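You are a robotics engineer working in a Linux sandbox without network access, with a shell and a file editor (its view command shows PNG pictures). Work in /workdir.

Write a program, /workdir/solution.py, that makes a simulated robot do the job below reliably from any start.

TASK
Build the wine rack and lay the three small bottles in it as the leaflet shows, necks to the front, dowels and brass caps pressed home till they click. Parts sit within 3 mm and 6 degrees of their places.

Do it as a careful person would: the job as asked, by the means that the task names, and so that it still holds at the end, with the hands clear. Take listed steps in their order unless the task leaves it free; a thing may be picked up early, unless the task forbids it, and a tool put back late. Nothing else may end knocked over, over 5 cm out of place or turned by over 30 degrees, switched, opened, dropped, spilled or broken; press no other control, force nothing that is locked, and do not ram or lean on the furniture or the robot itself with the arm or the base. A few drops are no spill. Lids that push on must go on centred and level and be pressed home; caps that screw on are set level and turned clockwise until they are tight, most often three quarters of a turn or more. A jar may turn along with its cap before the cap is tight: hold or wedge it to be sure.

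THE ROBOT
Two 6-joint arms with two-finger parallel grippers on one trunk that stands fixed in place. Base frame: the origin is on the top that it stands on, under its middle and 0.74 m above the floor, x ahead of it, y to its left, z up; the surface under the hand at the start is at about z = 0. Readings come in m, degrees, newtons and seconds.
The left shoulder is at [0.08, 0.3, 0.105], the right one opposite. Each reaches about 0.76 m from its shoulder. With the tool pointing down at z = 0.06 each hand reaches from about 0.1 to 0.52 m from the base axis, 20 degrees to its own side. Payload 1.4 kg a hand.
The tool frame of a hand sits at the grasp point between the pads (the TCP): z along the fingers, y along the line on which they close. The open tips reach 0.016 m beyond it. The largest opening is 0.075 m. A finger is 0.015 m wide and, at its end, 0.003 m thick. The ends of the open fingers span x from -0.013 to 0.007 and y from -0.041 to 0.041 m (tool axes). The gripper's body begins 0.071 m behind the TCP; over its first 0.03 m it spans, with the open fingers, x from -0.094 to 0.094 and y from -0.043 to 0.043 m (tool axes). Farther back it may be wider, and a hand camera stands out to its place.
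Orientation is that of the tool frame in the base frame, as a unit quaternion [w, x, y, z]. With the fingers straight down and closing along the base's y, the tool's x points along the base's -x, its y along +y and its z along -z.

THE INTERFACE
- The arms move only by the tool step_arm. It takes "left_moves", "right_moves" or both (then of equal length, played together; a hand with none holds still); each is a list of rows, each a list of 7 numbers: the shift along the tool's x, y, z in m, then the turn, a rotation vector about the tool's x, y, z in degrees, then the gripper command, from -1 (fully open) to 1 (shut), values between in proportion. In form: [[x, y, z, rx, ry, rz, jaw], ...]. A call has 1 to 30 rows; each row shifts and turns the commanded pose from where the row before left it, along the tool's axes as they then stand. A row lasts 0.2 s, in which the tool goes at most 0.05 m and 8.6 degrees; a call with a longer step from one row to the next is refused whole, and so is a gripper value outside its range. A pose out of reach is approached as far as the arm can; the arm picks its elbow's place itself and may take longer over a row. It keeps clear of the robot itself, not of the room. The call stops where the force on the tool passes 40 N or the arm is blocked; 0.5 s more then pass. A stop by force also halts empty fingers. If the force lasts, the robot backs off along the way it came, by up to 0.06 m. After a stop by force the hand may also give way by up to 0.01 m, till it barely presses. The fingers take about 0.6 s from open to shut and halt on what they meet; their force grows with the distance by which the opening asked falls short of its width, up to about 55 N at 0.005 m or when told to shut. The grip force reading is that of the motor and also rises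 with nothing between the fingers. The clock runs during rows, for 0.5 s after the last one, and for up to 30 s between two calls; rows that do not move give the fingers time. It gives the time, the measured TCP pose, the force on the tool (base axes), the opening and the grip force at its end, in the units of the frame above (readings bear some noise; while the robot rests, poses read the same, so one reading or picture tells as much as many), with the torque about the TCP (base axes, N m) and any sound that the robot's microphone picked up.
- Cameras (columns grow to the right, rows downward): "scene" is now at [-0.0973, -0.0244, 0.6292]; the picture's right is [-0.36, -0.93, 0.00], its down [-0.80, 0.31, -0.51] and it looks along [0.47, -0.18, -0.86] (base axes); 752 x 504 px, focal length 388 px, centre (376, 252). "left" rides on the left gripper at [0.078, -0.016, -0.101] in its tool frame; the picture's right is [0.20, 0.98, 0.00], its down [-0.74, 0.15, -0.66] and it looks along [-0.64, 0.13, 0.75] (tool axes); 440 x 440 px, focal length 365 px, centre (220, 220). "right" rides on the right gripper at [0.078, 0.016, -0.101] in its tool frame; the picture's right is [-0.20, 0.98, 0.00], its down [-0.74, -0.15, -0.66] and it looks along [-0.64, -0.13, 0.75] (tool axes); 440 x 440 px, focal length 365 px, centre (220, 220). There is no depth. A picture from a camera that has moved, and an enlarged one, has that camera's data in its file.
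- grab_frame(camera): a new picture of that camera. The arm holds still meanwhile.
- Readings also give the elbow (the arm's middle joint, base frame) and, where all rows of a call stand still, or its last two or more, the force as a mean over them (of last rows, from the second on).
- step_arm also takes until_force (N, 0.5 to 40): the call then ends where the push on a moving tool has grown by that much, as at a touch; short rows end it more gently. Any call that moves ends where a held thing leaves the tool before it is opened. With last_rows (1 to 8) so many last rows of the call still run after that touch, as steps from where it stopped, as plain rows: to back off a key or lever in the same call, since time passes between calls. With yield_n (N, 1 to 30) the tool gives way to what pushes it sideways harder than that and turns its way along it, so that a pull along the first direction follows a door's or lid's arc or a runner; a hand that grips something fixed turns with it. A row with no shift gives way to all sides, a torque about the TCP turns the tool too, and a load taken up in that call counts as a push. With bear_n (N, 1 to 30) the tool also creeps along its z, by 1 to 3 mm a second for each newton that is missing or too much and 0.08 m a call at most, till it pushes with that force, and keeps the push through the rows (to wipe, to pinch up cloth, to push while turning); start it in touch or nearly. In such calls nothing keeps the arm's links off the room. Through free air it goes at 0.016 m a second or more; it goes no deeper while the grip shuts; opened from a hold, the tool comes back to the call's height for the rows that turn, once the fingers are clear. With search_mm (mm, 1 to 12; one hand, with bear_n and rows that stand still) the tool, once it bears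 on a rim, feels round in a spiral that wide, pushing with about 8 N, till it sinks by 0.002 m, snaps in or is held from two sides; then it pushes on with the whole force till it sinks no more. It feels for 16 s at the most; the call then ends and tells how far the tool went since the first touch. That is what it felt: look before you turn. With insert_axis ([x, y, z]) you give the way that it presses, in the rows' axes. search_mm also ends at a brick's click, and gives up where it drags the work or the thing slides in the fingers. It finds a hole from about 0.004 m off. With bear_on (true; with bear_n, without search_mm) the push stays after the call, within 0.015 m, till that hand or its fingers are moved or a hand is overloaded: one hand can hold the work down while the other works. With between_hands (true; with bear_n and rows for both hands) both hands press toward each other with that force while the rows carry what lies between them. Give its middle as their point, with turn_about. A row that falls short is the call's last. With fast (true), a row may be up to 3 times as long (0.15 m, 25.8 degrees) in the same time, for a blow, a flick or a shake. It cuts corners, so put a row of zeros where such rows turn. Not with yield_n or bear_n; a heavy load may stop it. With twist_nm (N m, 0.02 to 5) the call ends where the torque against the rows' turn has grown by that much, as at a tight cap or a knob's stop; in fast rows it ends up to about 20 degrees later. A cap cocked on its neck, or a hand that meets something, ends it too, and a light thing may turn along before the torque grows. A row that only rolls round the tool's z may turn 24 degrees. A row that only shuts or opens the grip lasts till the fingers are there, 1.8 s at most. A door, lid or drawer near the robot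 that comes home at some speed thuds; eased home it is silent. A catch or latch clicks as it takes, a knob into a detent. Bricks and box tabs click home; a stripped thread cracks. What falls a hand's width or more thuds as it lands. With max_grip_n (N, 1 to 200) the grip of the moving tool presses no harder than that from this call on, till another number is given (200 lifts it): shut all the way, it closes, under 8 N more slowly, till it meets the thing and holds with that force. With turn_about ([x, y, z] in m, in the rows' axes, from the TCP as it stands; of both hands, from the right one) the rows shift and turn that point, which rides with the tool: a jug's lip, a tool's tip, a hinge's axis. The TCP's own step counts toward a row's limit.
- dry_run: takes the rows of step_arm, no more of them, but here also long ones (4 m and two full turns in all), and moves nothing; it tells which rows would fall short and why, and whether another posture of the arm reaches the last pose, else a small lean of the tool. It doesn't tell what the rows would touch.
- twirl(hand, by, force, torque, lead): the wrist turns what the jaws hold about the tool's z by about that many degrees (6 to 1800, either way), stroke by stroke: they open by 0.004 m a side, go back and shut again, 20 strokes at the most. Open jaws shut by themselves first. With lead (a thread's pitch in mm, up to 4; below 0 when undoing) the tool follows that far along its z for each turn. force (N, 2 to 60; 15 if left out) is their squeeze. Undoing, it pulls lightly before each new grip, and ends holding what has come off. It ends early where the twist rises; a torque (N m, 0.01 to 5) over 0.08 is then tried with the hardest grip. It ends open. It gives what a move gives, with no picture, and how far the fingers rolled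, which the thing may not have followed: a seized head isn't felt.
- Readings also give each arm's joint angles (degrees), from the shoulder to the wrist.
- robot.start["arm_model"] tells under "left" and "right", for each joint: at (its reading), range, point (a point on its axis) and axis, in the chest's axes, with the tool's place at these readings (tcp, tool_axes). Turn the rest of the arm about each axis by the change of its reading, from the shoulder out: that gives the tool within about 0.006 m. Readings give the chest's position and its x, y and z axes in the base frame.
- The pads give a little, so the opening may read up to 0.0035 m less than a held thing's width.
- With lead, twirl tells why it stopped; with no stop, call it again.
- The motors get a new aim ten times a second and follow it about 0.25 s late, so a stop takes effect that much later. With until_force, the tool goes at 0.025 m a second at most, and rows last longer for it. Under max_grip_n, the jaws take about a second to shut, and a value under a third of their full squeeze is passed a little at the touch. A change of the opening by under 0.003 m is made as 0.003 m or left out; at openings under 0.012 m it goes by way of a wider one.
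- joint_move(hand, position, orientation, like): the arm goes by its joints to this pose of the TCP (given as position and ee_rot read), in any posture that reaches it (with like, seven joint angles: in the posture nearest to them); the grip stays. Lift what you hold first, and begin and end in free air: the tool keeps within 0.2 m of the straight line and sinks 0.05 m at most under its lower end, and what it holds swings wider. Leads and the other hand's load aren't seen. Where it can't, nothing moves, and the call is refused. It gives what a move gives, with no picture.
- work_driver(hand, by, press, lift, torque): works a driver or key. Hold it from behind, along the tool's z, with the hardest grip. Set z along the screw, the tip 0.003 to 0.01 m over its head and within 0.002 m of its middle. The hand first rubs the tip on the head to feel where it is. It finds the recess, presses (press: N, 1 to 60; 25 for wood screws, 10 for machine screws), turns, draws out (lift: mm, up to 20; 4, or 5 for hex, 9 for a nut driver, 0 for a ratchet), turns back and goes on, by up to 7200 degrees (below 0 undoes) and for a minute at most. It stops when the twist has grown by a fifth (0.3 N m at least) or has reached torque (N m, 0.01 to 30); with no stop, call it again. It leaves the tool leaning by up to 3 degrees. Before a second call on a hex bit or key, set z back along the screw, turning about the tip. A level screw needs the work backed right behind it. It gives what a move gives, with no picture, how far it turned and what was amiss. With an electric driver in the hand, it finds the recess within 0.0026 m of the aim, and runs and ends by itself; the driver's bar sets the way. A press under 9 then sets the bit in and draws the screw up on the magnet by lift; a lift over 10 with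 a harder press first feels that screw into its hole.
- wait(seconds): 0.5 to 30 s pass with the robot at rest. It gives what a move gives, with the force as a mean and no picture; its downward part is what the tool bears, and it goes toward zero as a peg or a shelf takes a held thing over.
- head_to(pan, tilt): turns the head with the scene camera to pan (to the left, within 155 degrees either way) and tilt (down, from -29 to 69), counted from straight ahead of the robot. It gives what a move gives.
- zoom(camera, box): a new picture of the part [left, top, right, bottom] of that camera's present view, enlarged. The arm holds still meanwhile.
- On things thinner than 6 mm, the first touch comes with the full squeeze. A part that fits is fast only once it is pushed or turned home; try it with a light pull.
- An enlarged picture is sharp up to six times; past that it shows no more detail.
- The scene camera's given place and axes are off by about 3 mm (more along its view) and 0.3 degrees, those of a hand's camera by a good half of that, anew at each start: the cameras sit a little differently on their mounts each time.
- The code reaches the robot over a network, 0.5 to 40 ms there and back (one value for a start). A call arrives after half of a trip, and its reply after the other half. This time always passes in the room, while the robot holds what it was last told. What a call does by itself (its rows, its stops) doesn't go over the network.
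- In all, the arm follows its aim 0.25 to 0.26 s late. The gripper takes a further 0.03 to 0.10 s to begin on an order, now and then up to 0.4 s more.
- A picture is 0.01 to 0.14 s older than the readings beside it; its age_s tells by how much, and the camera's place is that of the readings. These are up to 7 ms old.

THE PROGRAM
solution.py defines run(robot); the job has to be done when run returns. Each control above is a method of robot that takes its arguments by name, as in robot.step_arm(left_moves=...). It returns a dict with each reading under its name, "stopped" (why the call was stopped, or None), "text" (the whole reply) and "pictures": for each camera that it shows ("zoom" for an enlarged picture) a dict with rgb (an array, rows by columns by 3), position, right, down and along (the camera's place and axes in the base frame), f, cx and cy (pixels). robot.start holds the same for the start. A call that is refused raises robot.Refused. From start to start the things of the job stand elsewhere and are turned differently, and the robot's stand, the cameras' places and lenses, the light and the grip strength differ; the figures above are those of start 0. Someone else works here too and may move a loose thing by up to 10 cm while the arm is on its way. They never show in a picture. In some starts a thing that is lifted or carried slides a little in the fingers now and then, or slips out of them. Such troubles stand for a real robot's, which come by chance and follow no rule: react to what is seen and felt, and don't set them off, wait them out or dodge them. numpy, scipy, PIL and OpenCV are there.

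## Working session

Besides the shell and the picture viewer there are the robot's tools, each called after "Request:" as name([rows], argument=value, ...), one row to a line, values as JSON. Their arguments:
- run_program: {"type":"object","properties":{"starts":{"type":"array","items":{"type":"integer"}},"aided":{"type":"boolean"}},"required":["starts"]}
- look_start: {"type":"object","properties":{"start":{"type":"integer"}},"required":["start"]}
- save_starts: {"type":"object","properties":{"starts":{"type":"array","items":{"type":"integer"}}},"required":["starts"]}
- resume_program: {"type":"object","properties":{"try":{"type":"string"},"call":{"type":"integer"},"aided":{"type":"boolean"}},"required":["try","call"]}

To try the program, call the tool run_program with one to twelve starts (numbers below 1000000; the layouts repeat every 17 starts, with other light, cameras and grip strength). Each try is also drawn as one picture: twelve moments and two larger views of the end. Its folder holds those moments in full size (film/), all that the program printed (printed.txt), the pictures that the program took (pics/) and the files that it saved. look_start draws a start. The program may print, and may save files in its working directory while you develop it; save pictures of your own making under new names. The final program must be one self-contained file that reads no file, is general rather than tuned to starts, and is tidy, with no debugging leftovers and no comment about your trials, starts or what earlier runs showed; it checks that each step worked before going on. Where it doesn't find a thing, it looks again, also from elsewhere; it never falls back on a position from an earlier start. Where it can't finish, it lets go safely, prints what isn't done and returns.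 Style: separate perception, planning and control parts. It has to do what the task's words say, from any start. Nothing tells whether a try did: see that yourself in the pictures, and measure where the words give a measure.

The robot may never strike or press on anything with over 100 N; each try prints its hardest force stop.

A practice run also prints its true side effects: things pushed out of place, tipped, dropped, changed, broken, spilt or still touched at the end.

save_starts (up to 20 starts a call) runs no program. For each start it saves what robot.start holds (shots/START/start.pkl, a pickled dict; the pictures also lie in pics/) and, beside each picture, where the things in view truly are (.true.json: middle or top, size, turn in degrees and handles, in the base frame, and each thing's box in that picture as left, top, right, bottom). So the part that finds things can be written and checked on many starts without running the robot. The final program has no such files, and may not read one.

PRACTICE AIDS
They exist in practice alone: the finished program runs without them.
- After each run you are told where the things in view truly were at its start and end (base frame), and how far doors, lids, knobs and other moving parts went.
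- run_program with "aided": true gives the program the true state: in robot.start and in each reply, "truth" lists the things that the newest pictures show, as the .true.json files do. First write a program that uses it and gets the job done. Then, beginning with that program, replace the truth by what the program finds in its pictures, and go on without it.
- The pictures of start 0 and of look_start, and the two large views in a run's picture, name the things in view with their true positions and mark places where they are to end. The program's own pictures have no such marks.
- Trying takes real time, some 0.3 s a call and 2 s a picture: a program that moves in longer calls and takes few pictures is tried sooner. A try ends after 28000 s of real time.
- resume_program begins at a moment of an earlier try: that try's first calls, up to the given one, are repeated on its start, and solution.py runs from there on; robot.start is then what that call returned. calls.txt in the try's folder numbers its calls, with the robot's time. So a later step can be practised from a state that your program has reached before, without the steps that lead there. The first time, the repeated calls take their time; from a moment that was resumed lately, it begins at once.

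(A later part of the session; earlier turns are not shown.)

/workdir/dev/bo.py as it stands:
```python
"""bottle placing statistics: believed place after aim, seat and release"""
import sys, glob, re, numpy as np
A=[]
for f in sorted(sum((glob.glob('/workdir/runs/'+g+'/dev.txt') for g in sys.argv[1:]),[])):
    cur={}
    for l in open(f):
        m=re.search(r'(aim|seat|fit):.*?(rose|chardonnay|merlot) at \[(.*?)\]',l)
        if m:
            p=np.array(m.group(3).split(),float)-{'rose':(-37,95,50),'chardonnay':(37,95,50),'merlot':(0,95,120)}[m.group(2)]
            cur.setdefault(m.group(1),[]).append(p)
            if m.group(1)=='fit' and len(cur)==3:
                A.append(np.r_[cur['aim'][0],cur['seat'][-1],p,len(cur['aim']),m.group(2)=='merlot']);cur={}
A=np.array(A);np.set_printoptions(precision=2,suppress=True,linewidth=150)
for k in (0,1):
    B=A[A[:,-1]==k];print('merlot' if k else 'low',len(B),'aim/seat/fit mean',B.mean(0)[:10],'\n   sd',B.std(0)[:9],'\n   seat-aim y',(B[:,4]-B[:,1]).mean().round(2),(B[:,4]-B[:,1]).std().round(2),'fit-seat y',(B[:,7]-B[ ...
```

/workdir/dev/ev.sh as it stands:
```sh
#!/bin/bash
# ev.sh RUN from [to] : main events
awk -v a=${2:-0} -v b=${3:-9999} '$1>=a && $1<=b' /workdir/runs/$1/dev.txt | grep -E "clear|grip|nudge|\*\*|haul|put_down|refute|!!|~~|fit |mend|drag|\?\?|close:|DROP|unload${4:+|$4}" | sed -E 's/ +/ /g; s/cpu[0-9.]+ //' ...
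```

```bash
cd /workdir; cp -r src src_bak16; python dev/bo.py '039*'; python dev/th.py '039*' | cut -c1-220;  grep -c strain runs/039*/dev.txt | sed 's#runs/039_start##; s#/dev.txt##' | tr '\n' ' '; echo; dev/ev.sh 039_start618 0 1500 "land:|thread|aim:|strain|seat:" | sed -E 's/F \[[^]]*\] //; s/gap [0-9.]+ //; s/hold\(([a-z]+) lean (-?[0-9]+).*head (-?[0-9]+).*/\1 \2 \3/' | grep -v "close:\|snap" | cut -c1-110 | sed -n 1,135p
```

```text
low 24 aim/seat/fit mean [-0.44  0.85  4.28 -0.21  0.33 -0.22 -0.11  0.03  0.07  1.58] 
   sd [0.38 0.25 1.03 0.52 0.44 0.94 0.27 0.5  0.92] 
   seat-aim y -0.52 0.53 fit-seat y -0.3 0.31 worst [-0.6 -0.5 -0.5  0.7  0.7  1.5]
merlot 12 aim/seat/fit mean [ 0.03 -0.03  4.8  -0.07  0.34 -0.77  0.44 -0.4  -0.46  1.58] 
   sd [0.39 0.46 0.5  0.42 0.49 0.91 0.47 0.66 0.33] 
   seat-aim y 0.38 0.64 fit-seat y -0.74 0.37 worst [-1.4 -1.1 -0.9  0.2  0.6  0.9]
dowel 48 [('[L p3 p7]', 29), ('[L p3]', 8), ('[L L p3 p7]', 3), ('[L L p3]', 2), ('[L]', 1), ('[L p3 p7 L]', 1), ('[L L L p3 p7]', 1), ('[L L p3 p7 L L p3 p7]', 1), ('[L L L L p3]', 1), ('[L p3 L p3]', 1)]
low rail 25 [('[L]', 11), ('[L p3]', 8), ('[L L]', 3), ('[L L L L L L L L X]', 1), ('[L L L L L L L p3]', 1), ('[L L L p3]', 1)]
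post 48 [('[L]', 38), ('[L p3]', 9), ('[L L]', 1)]
top rail 24 [('[L]', 17), ('[L L]', 3), ('[L p3]', 2), ('[L L L]', 1), ('[L L L L L]', 1)]
cap 48 [('[L]', 47), ('[L p3]', 1)]
612:0 613:0 614:0 615:0 616:0 618:29 619:0 620:0 622:0 624:0 625:0 627:0 
25 49s refute finger[256 -78 180]
28 53s refute finger[197 5 194]
31 58s refute finger[ 333 -232 178]
34 62s refute finger[ 201 -448 126]
61 90s grip dowel2[210 28 35] right 14 75
70 104s ~~ refit dowel2 held 0.58 [-1.5 -9.6 10.4] [-0.5 -4.6 0.2]
70 104s fit right place(dowel -95 -60)
73 108s thread right place(dowel -95 -60) 
81 114s strain 1.3 aim
83 115s strain 1.5 aim
85 117s strain 1.6 aim
87 119s strain 1.7 aim
87 119s aim: off 0.7 dowel2 at [-96.2 -61.5 25.5] ax [-0.1 0.2] 
88 121s land: dowel2 at [-96.7 -61.5 23.8] ax [-0. 0.3] 
91 123s ~~ refit dowel2 held 0.86 [-3.2 -3.8 1.7] [-0.3 6.1 0.1]
95 127s aim: off 0.5 dowel2 at [-96.5 -60.9 21.2] ax [0.4 0.2] 
96 130s land: dowel2 at [-94. -60. 13.2] ax [-0.6 -0.3] 
101 137s seat: dowel2 at [-90.7 -58.7 2.6] ax [-1.3 -0.5] 
105 141s drag place(dowel -95 -60) right 0 44
105 141s grip dowel2[281 -40 28] right 0 44
113 151s haul: miss [-12.6 10.5 -1.1] 1.0deg dowel2 at [-148.7 -21.3 5. ] ax [ 1.6 -2.8] 
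116 155s haul: miss [-10.3 12.1 -0.1] 0.6deg dowel2 at [-152. -25.6 6.3] ax [ 4.5 -4.1] 
119 156s ~~ refit dowel2 fitted 0.14 [0. 0. 0.] [0. 0. 0.]
119 156s ~~ refit dowel2 fitted 0.52 [-6.6 -5.3 7.5] [0.3 3.4 0. ]
121 159s strain 1.4 arrive
122 159s ~~ refit dowel2 fitted 0.59 [0. 0. 0.] [0. 0. 0.]
123 161s strain 2.4 arrive
127 165s grip dowel0[210 89 35] right 14 75
136 177s fit right place(dowel -95 60)
139 182s ~~ refit dowel0 held 0.64 [-1.5 -0.7 1.6] [ 0.3 -0.2 0. ]
139 182s thread right place(dowel -95 60) 
141 184s ~~ refit dowel0 held 0.87 [0.4 0.2 0.5] [ 0.5 -5.8 -0.3]
147 189s aim: off 0.4 dowel0 at [-96.9 58.1 22.5] ax [4.8 3.7] 
148 191s land: dowel0 at [-95.8 59.5 15.9] ax [4. 3.] 
154 197s aim: off 0.5 dowel0 at [-96.4 58.9 20.2] ax [0.2 0.2] 
155 199s land: dowel0 at [-94.8 59.8 13.6] ax [-0.7 -0.2] 
162 209s seat: dowel0 at [-90.2 61.9 0.9] ax [-1.8 -0.8] 
166 213s ?? flaw did not click dowel0 at [-95.8 59.9 9.7] ax [-1.5 -0.9] 
184 228s mend place(dowel -95 60) right 14 15
184 228s grip dowel0[ 367 -224 34] right 14 15
191 236s ~~ refit dowel0 fitted 0.56 [0. 0. 0.] [0. 0. 0.]
195 239s ~~ refit dowel0 fitted 0.70 [0. 0. 0.] [0. 0. 0.]
197 242s seat: dowel0 at [-93.4 60.6 2.7] ax [-1. -0.3] 
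201 246s grip dowel1[210 150 35] right 14 74
210 260s fit right place(dowel 95 -60)
213 263s thread right place(dowel 95 -60) 
221 270s aim: off 0.5 dowel1 at [ 94.4 -61.3 19.6] ax [-0.3 0. ] 
222 272s land: dowel1 at [ 94. -59.1 15.3] ax [-0.4 -0.9] 
230 279s aim: off 0.5 dowel1 at [ 94.5 -60.7 20.4] ax [ 0.3 -0.1] 
231 281s land: dowel1 at [ 94.9 -58.1 14.9] ax [ 0.1 -1.3] 
240 288s aim: off 0.4 dowel1 at [ 94.5 -60.1 20.7] ax [-0.2 0.4] 
241 290s land: dowel1 at [ 94.5 -58.6 15.4] ax [-0.4 -0.7] 
248 297s aim: off 0.6 dowel1 at [ 94.6 -62. 21.3] ax [0.1 0.1] 
249 299s land: dowel1 at [ 94.4 -60.3 12.5] ax [-0. -1.] 
253 305s seat: dowel1 at [ 96.2 -59.1 2.9] ax [-0.4 -0.9] 
257 309s grip dowel3[210 212 36] left 14 0
268 326s fit left place(dowel 95 60)
271 331s thread left place(dowel 95 60) 
280 340s aim: off 1.3 dowel3 at [93.3 62.6 24.5] ax [-0.3 -0.3] 
281 342s land: dowel3 at [91.9 63.8 16.3] ax [-0.2 -0.3] 
289 349s aim: off 0.4 dowel3 at [94.5 61.9 27. ] ax [ 0.6 -0.2] 
290 351s land: dowel3 at [95.5 58.5 15.4] ax [-0. 1.4] 
299 359s aim: off 0.4 dowel3 at [93.8 63. 25.1] ax [-0.1 -0.4] 
300 361s land: dowel3 at [93.2 64. 15.4] ax [-0.3 0.1] 
307 367s aim: off 0.4 dowel3 at [94. 59.6 20.7] ax [-0.4 -0.2] 
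308 370s land: dowel3 at [94.9 60.3 11.9] ax [-0.9 0.1] 
311 374s seat: dowel3 at [95.5 59.3 0.7] ax [-0.9 -0. ] 
315 378s grip low_back[311 120 19] right 10 90
333 406s ~~ refit low_back held 0.69 [1.2 0.6 2. ] [-0.5 1.6 -1.1]
333 406s fit right place(low back rail 0 60)
336 412s thread right place(low back rail 0 60) 
343 417s aim: off 1.1 low_back at [-2.2 59.4 58.2] ax [0.4 0.6] yaw -0.5 
344 420s land: low_back at [-0.8 59.7 52. ] ax [-0.8 -0.1] yaw -0.5 
353 427s aim: off 0.9 low_back at [-1.9 60. 57.9] ax [0.3 0.5] yaw -0.4 
354 429s land: low_back at [-0.3 59.9 51.9] ax [-0.9 0.2] yaw -0.4 
368 440s aim: off 1.1 low_back at [-1.7 61.6 56.3] ax [ 0.1 -0.5] yaw -0.1 
369 442s land: low_back at [-1.4 61.7 52.6] ax [-0.5 -0.9] yaw -0.4 
381 452s aim: off 1.3 low_back at [-0.5 60.2 54.5] ax [-0.2 -0.1] yaw -0.4 
382 455s land: low_back at [-0.2 60.5 52.4] ax [-0.5 -0.3] yaw -0.4 
394 464s aim: off 1.2 low_back at [-0.6 60. 56.9] ax [ 0.2 -0.2] yaw -0.5 
395 466s land: low_back at [ 0.4 60.6 49.8] ax [-0.9 -1.1] yaw -0.3 
407 476s aim: off 1.1 low_back at [-0.7 60.3 54.6] ax [-0.2 -0.2] yaw -0.2 
408 478s land: low_back at [-0.6 60.5 52.4] ax [-0.5 -0.5] yaw -0.2 
421 488s aim: off 1.1 low_back at [-0.4 58.8 55.9] ax [-0. -0.] yaw -0.5 
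422 490s land: low_back at [ 0.1 59.6 51.7] ax [-0.5 -0.6] yaw -0.2 
432 499s aim: off 0.8 low_back at [-0.1 61. 54.9] ax [-0.2 0.4] yaw -0.3 
433 501s land: low_back at [ 1.4 60.4 49.6] ax [-1.3 -0. ] yaw -0.2 
436 503s ** the low back rail does not go in
438 506s put_down right 
468 539s grip low_back[151 -8 10] right 20 90
478 552s fit right place(low back rail 0 60)
481 558s thread right place(low back rail 0 60) 
489 565s aim: off 1.2 low_back at [-0.9 59. 58.4] ax [0.3 0.7] yaw -0.3 
490 567s land: low_back at [ 0.5 60.3 48.3] ax [-1.3 -0.7] yaw -0.8 
498 574s aim: off 0.9 low_back at [-0.8 59.3 57.8] ax [0.3 0.2] yaw -0.3 
499 576s land: low_back at [ 1.5 59.9 47.7] ax [-1.5 -1. ] yaw 0.1 
509 583s aim: off 0.8 low_back at [-1.1 60.2 59.1] ax [0.6 0.5] yaw -0.2 
510 585s land: low_back at [-0.6 61.2 51.6] ax [-0.4 -0.7] yaw -0.2 
522 596s aim: off 1.3 low_back at [-2. 58.4 58. ] ax [0.8 0.6] yaw -0.5 
523 598s land: low_back at [ 0.8 60. 45.9] ax [-1.1 -0.9] yaw -0.1 
537 609s aim: off 0.8 low_back at [ 0.9 60.2 57.5] ax [0.7 0.5] yaw -0.2 
538 611s land: low_back at [ 1. 60.7 51.1] ax [-0.2 -0.5] yaw -0.1 
546 618s aim: off 1.1 low_back at [-1.8 59.5 57.2] ax [0.1 0.2] yaw -0.7 
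547 620s land: low_back at [-1.6 60. 50.8] ax [-0.7 -0.6] yaw -0.9 
561 631s aim: off 0.9 low_back at [-0.1 57.6 55.9] ax [-0.1 0.2] yaw -0.7 
562 633s land: low_back at [ 0.3 59. 46.1] ax [-0.9 -0.8] yaw -0.7 
568 639s seat: low_back at [ 0.2 61. 16.6] ax [-0. -0.] yaw -0.5 
572 643s drag place(low back rail 0 60) right 0 -14
572 643s grip low_back[ 273 -202 27] right 0 -14
581 656s haul: miss [-0.7 1.2 -0.8] 0.5deg low_back at [-33.2 65.6 17.6] ax [-0.5 -0.4] yaw 23.1 
584 660s haul: miss [ 0.9 -2.9 -0.7] 0.3deg low_back at [-20.5 47.1 18.7] ax [0.5 1. ] yaw 25.4 
587 664s haul: miss [ 1.1 -0.1 -0.1] 0.1deg low_back at [-20.1 52.4 19.7] ax [-0.2 1. ] yaw 26.1 
590 668s haul: miss [ 0.5 -1.2 -0.3] 0.1deg low_back at [-27.3 49.4 20.4] ax [-0.1 1.3] yaw 26.0 
593 672s haul: miss [ 0.5 -0.5 0.2] -0.2deg low_back at [-16.7 55.6 20.8] ax [-0.1 1.5] yaw 15.1 
596 672s ~~ refit low_back fitted 0.72 [0. 0. 0.] [0. 0. 0.]
601 677s ~~ refit low_back fitted 0.55 [0. 0. 0.] [0. 0. 0.]
605 681s ?? flaw is not fully down low_back at [-0.3 60.1 18.7] ax [ 0.5 -0.6] yaw -0.1 
605 681s mend place(low back rail 0 60) right 10 90
605 681s grip low_back[ 352 -156 29] right 10 90
612 688s ~~ refit low_back fitted 0.62 [0. 0. 0.] [0. 0. 0.]
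616 691s ~~ refit low_back fitted 0.71 [ 0.1 0.8 -0.4] [ 0.1 1.3 -0.3]
623 700s seat: low_back at [ 0.3 58.1 16.6] ax [0. 0.3] yaw -0.1 
627 704s ?? flaw is not fully down low_back at [-0.1 59.7 18. ] ax [-1.1 0.2] yaw 0.1 
627 704s mend place(low back rail 0 60) right 10 90
627 704s grip low_back[ 352 -155 28] right 10 90
634 710s ~~ refit low_back fitted 0.68 [0. 0. 0.] [0. 0. 0.]
638 714s ~~ refit low_back fitted 0.63 [0. 0. 0.] [0. 0. 0.]
642 719s seat: low_back at [ 0. 58.4 16.8] ax [-0. 0.3] yaw -0.1 
646 724s grip low_neck[360 120 25] right 20 90
658 738s fit right place(low neck rail 0 -60)
661 743s thread right place(low neck rail 0 -60) 
669 751s aim: off 1.8 low_neck at [ -1.3 -59.7 57. ] ax [ 0.2 -0.1] yaw 0.0 
670 753s land: low_neck at [ 0.4 -60.5 51. ] ax [-1. 0.8] yaw 0.1 
682 765s aim: off 0.8 low_neck at [ -0.9 -59.7 54.7] ax [-0.2 -0.1] yaw -0.2 
683 767s land: low_neck at [ -0.7 -60.3 50.9] ax [-0.8 0.6] yaw -0.1 
```

```bash
cd /workdir; ls runs | tail -15; wc -l src/*
```

```text
038_start600
038_start601
038_start611
039_start612
039_start613
039_start614
039_start615
039_start616
039_start618
039_start619
039_start620
039_start622
039_start624
039_start625
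039_start627
   286 src/10_geometry.py
   185 src/20_models.py
   170 src/30_pictures.py
   252 src/40_belief.py
   153 src/50_search.py
   332 src/55_bench.py
   463 src/60_plan.py
   248 src/70_arm.py
    53 src/75_eyes.py
   363 src/80_skills.py
   257 src/90_job.py
  2762 total
```

```bash
cd /workdir; head -120 runs/039_start618/dev.txt | cut -c1-260
```

```text
1 1s   == advance 0 cpu 0 
1 1s   survey
21 13s    look scene f1000 n0 cpu0.0 
22 45s    survey: lost [] 
22 45s   tour
25 49s    look right f364 n9 cpu0.2 fin 0.20
25 49s    refute finger[256 -78 180]
28 53s    look right f364 n13 cpu0.2 fin 0.10
28 53s    refute finger[197   5 194]
31 58s    look right f364 n9 cpu0.1 fin 0.08
31 58s    refute finger[ 333 -232  178]
34 62s    look right f364 n6 cpu0.1 fin 0.09
34 62s    refute finger[ 201 -448  126]
39 69s    look left f364 n13 cpu0.3 
42 73s    look left f364 n15 cpu0.2 
42 73s    tour: left off [-1.1 -0.3  0.3  0.9 -0.6  4.2] cam [ 1.9  1.3 -0.6] right off [-1.6 -2.   2.7  3.9 -1.4  2.1] cam [-0.5 -2.8  0.7]
42 73s   == advance 0 cpu 31 
42 73s   survey
60 84s    look scene f1000 n23 cpu1.0 
61 90s    survey: lost [] 
61 90s    grip dowel2[210  28  35] hold(right lean 14 x 0 z 37 slack 9 cost 0.1 head 75 roll 0)
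65 98s      look right f364 n14 cpu0.2 parts_board 0.57|fin 0.10|fin 0.27
68 102s      close: F [-0.4  0.9  6.3] gap 9.9 tool [208.2  28.   48.4]
70 104s     ~~ refit dowel2 held 0.58 [-1.5 -9.6 10.4] [-0.5 -4.6  0.2]
70 104s     look right f364 n14 cpu0.1 parts_board 0.58|dowel0 0.58|dowel2 0.61 d[-0.9  0.7 -1. ]|fin 0.16|fin 0.08
70 104s       inhand [11.7  0.6 26.1] lean 10.6 roll 0.5 
70 104s   fit right place(dowel -95 -60)
73 108s     look right f364 n10 cpu0.1 dowel2 0.62 d[0.7 1.1 0.8]|fin 0.15|fin 0.03
73 108s       inhand [11.7  0.7 26.2] lean 10.7 roll 0.4 
73 108s    thread right place(dowel -95 -60) 
76 110s      look right f844 n6 cpu0.1 parts_board 0.21|dowel2 0.46 d[ 0.1  0.9 -0.1]|fin 0.08|fin 0.05
76 110s        inhand [11.6  0.6 26.4] lean 10.9 roll 0.4 
77 110s      look scene f1962 n8 cpu0.1 dowel2 0.09
81 114s      strain 1.3 aim
83 115s      strain 1.5 aim
85 117s      strain 1.6 aim
87 119s      strain 1.7 aim
87 119s      aim: off 0.7 F [ 0.4  3.9 10. ] gap 9.3 dowel2 at [-96.2 -61.5  25.5] ax [-0.1  0.2] 
88 121s      land: F [-3.5 -2.5 15.4] gap 9.3 dowel2 at [-96.7 -61.5  23.8] ax [-0.   0.3] 
91 123s      ~~ refit dowel2 held 0.86 [-3.2 -3.8  1.7] [-0.3  6.1  0.1]
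91 123s      look right f944 n5 cpu0.0 parts_board 0.53|plinth 0.87|low_back 0.39|dowel2 0.85 d[-0.9 -0.5 -0.4]|fin 0.10
91 123s        inhand [ 7.7  1.8 32.1] lean 18.2 roll 0.7 
92 123s      look scene f1962 n8 cpu0.1 dowel2 0.77 d[ 1.4  1.2 -1.9]
95 127s      aim: off 0.5 F [5.9 5.8 1.5] gap 9.0 dowel2 at [-96.5 -60.9  21.2] ax [0.4 0.2] 
96 130s      land: F [ 1.6 -1.8  6.7] gap 9.0 dowel2 at [-94.  -60.   13.2] ax [-0.6 -0.3] 
97 131s      push: 3 F [-0.5 -2.7  6.7] gap 9.0 dowel2 at [-93.1 -59.6  12.6] ax [-0.8 -0.3] 
98 132s      push: 7 F [ 0.3 -0.6  8.4] gap 9.0 dowel2 at [-92.8 -59.4  10.4] ax [-0.8 -0.3] 
99 134s      push: 5 F [ 0.7  1.3 12.6] gap 9.0 dowel2 at [-93.1 -59.7   9.8] ax [-0.8 -0.3] 
100 136s      push: 11 F [ 1.9  2.  16.7] gap 9.0 dowel2 at [-92.4 -59.2   8. ] ax [-0.9 -0.4] 
101 137s      !! heard: snap
101 137s      push: 17 F [ 0.1  2.1 18.8] gap 9.0 dowel2 at [-90.7 -58.7   2.6] ax [-1.3 -0.5] 
101 137s     seat: F [ 0.1  2.1 18.8] gap 9.0 dowel2 at [-90.7 -58.7   2.6] ax [-1.3 -0.5] 
105 141s     look right f364 n12 cpu0.2 parts_board 0.60|fin 0.05|fin 0.10
105 141s    fit: dowel2 at [-94.9 -60.3   4.1] ax [-1.1  0. ]  plinth 
105 141s   == advance 1 cpu 35 
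105 141s   drag place(dowel -95 -60) hold(right lean 0 x 0 z 37 slack 9 cost 0.1 head 44 roll 0) 
105 141s    grip dowel2[281 -40  28] hold(right lean 0 x 0 z 37 slack 9 cost 0.1 head 44 roll 0)
109 145s      look right f364 n10 cpu0.1 fin 0.07|fin 0.34
112 149s      close: F [2.4 1.6 4.8] gap 10.6 tool [280.  -38.4  40.6]
113 151s     haul: miss [-12.6  10.5  -1.1] 1.0deg F [-13.4  -5.8  -2.1] gap 10.6 dowel2 at [-148.7  -21.3    5. ] ax [ 1.6 -2.8] 
115 152s     look scene f1268 n6 cpu0.3 plinth 0.94 d[-2.   2.2  0. ]
116 155s     haul: miss [-10.3  12.1  -0.1] 0.6deg F [-14.4  -4.3  -3.3] gap 10.6 dowel2 at [-152.   -25.6    6.3] ax [ 4.5 -4.1] 
118 156s     look scene f1455 n7 cpu0.2 plinth 0.93 d[-0.8  2.   0. ]
119 156s      ~~ refit dowel2 fitted 0.14 [0. 0. 0.] [0. 0. 0.]
119 156s      look right f364 n6 cpu0.1 plinth 0.34|top_back 0.14|dowel2 0.15 d[-0.3 -0.4 -1. ]|fin 0.09|fin 0.07
119 156s      ~~ refit dowel2 fitted 0.52 [-6.6 -5.3  7.5] [0.3 3.4 0. ]
119 156s        inhand [ 7.2  0.3 29.2] lean 3.3 roll -0.3 
121 159s     strain 1.4 arrive
122 159s      ~~ refit dowel2 fitted 0.59 [0. 0. 0.] [0. 0. 0.]
122 159s      look right f364 n6 cpu0.1 parts_board 0.57|dowel2 0.59 d[-0.9 -0.6 -0.6]|fin 0.08|fin 0.04
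122 159s        inhand [ 7.   0.4 29.3] lean 3.2 roll -0.6 
123 161s     strain 2.4 arrive
123 161s     true_up: F [-11.3  -8.5  -1.5] gap 10.6 dowel2 at [-88.3 -55.1  11.5] ax [-1.5 -0.8] 
127 165s     look right f364 n8 cpu0.1 dowel2 0.80 d[-1.1 -0.5 -0.4]|fin 0.06|fin 0.27
127 165s   == advance 1 cpu 38 
127 165s    grip dowel0[210  89  35] hold(right lean 14 x 0 z 37 slack 9 cost 0.3 head 75 roll 0)
130 170s      look right f364 n13 cpu0.3 parts_board 0.32|low_back 0.13|low_neck 0.17|top_back 0.38|top_neck 0.33|post0 0.47|post1 0.46|post2 0.33|post3 0.44|dowel0 0.40|fin 0.07|fin 0.46|dowel1 0.09
134 175s      close: F [-4.2 -6.7 -0.3] gap 8.6 tool [210.7  90.8  48.7]
136 177s     look right f364 n13 cpu0.1 dowel0 0.50 d[-0.7  0.2 -1.4]|fin 0.07|fin 0.25
136 177s       inhand [ 2.4  0.8 37.7] lean 17.0 roll 1.8 
136 177s   fit right place(dowel -95 60)
139 182s     ~~ refit dowel0 held 0.64 [-1.5 -0.7  1.6] [ 0.3 -0.2  0. ]
139 182s     look right f364 n8 cpu0.1 dowel0 0.71 d[-1.2 -0.9 -0.6]|fin 0.03|fin 0.11
139 182s       inhand [ 4.7  1.5 35.8] lean 15.7 roll 1.4 
139 182s    thread right place(dowel -95 60) 
141 184s      ~~ refit dowel0 held 0.87 [0.4 0.2 0.5] [ 0.5 -5.8 -0.3]
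141 184s      look right f835 n4 cpu0.1 plinth 0.31|dowel0 0.87|fin 0.06|fin 0.12
141 184s        inhand [ 7.7  1.8 34.6] lean 10.1 roll 0.8 
142 184s      look scene f1962 n5 cpu0.1 bottle_board 0.53|plinth 0.94|chardonnay 0.81|dowel0 0.03|dowel2 0.87
147 189s      aim: off 0.4 F [0.1 0.  3.6] gap 8.6 dowel0 at [-96.9  58.1  22.5] ax [4.8 3.7] 
148 191s      land: F [-3.6 -2.4  9.1] gap 8.6 dowel0 at [-95.8  59.5  15.9] ax [4. 3.] 
151 194s      look right f972 n3 cpu0.0 plinth 0.94|dowel0 0.83 d[ 0.9 -0.3  0.2]|fin 0.03
151 194s        inhand [ 7.5  1.9 34.8] lean 10.3 roll 0.8 
152 194s      look scene f1962 n6 cpu0.1 dowel0 0.87
154 197s      aim: off 0.5 F [ 1.1 -1.   3.3] gap 8.6 dowel0 at [-96.4  58.9  20.2] ax [0.2 0.2] 
155 199s      land: F [-0.7 -1.8  5.7] gap 8.6 dowel0 at [-94.8  59.8  13.6] ax [-0.7 -0.2] 
156 200s      push: 3 F [-3.6 -1.4  5.3] gap 8.6 dowel0 at [-94.6  59.9  12.9] ax [-0.8 -0.3] 
157 202s      push: 7 F [-4.  -0.8  7.9] gap 8.6 dowel0 at [-94.2  60.   10.9] ax [-1.  -0.4] 
158 203s      push: 5 F [ 4.8  1.  13.2] gap 8.6 dowel0 at [-94.4  59.9  10.7] ax [-0.9 -0.3] 
159 205s      push: 11 F [ 4.   1.5 18.4] gap 8.6 dowel0 at [-93.8  60.3   9.5] ax [-0.9 -0.3] 
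160 206s      push: 17 F [ 1.1  0.  21.1] gap 8.6 dowel0 at [-93.4  60.5   8. ] ax [-0.9 -0.3] 
161 208s      push: 24 F [-0.9  0.  24.5] gap 8.6 dowel0 at [-91.   61.8   4.1] ax [-1.4 -0.6] 
162 209s      push: 31 F [ 3.9  1.1 31.1] gap 8.6 dowel0 at [-90.2  61.9   0.9] ax [-1.8 -0.8] 
162 209s     seat: F [ 3.9  1.1 31.1] gap 8.6 dowel0 at [-90.2  61.9   0.9] ax [-1.8 -0.8] 
166 213s     look right f364 n8 cpu0.1 dowel0 0.82 d[1.3 0.1 0.6]|fin 0.07|fin 0.34
166 213s    fit: dowel0 at [-95.8  59.9   9.7] ax [-1.5 -0.9]  plinth 
166 213s   == advance 2 cpu 40 
166 213s   ?? flaw did not click dowel0 at [-95.8  59.9   9.7] ax [-1.5 -0.9] 
166 213s   survey
183 222s    look scene f1000 n23 cpu1.1 
184 228s    survey: lost [] 
184 228s   mend place(dowel -95 60) hold(right lean 14 x 0 z 37 slack 9 cost 0.0 head 15 roll 0)
184 228s    grip dowel0[ 367 -224   34] hold(right lean 14 x 0 z 37 slack 9 cost 0.0 head 15 roll 0)
187 232s      look right f364 n7 cpu0.1 fin 0.05|fin 0.36
190 236s      close: F [-0.7  1.7  6. ] gap 10.6 tool [ 367.  -222.4   46.8]
191 236s      ~~ refit dowel0 fitted 0.56 [0. 0. 0.] [0. 0. 0.]
191 236s      look right f364 n7 cpu0.1 bottle_board 0.60|chardonnay 0.57|dowel0 0.61 d[-0.2 -1.  -0.3]|fin 0.05|fin 0.32
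191 236s        inhand [ 0.4  1.  37.4] lean 16.6 roll 1.9 
195 239s      ~~ refit dowel0 fitted 0.70 [0. 0. 0.] [0. 0. 0.]
195 239s      look right f364 n7 cpu0.1 bottle_board 0.55|chardonnay 0.57|fin 0.05|fin 0.32
```

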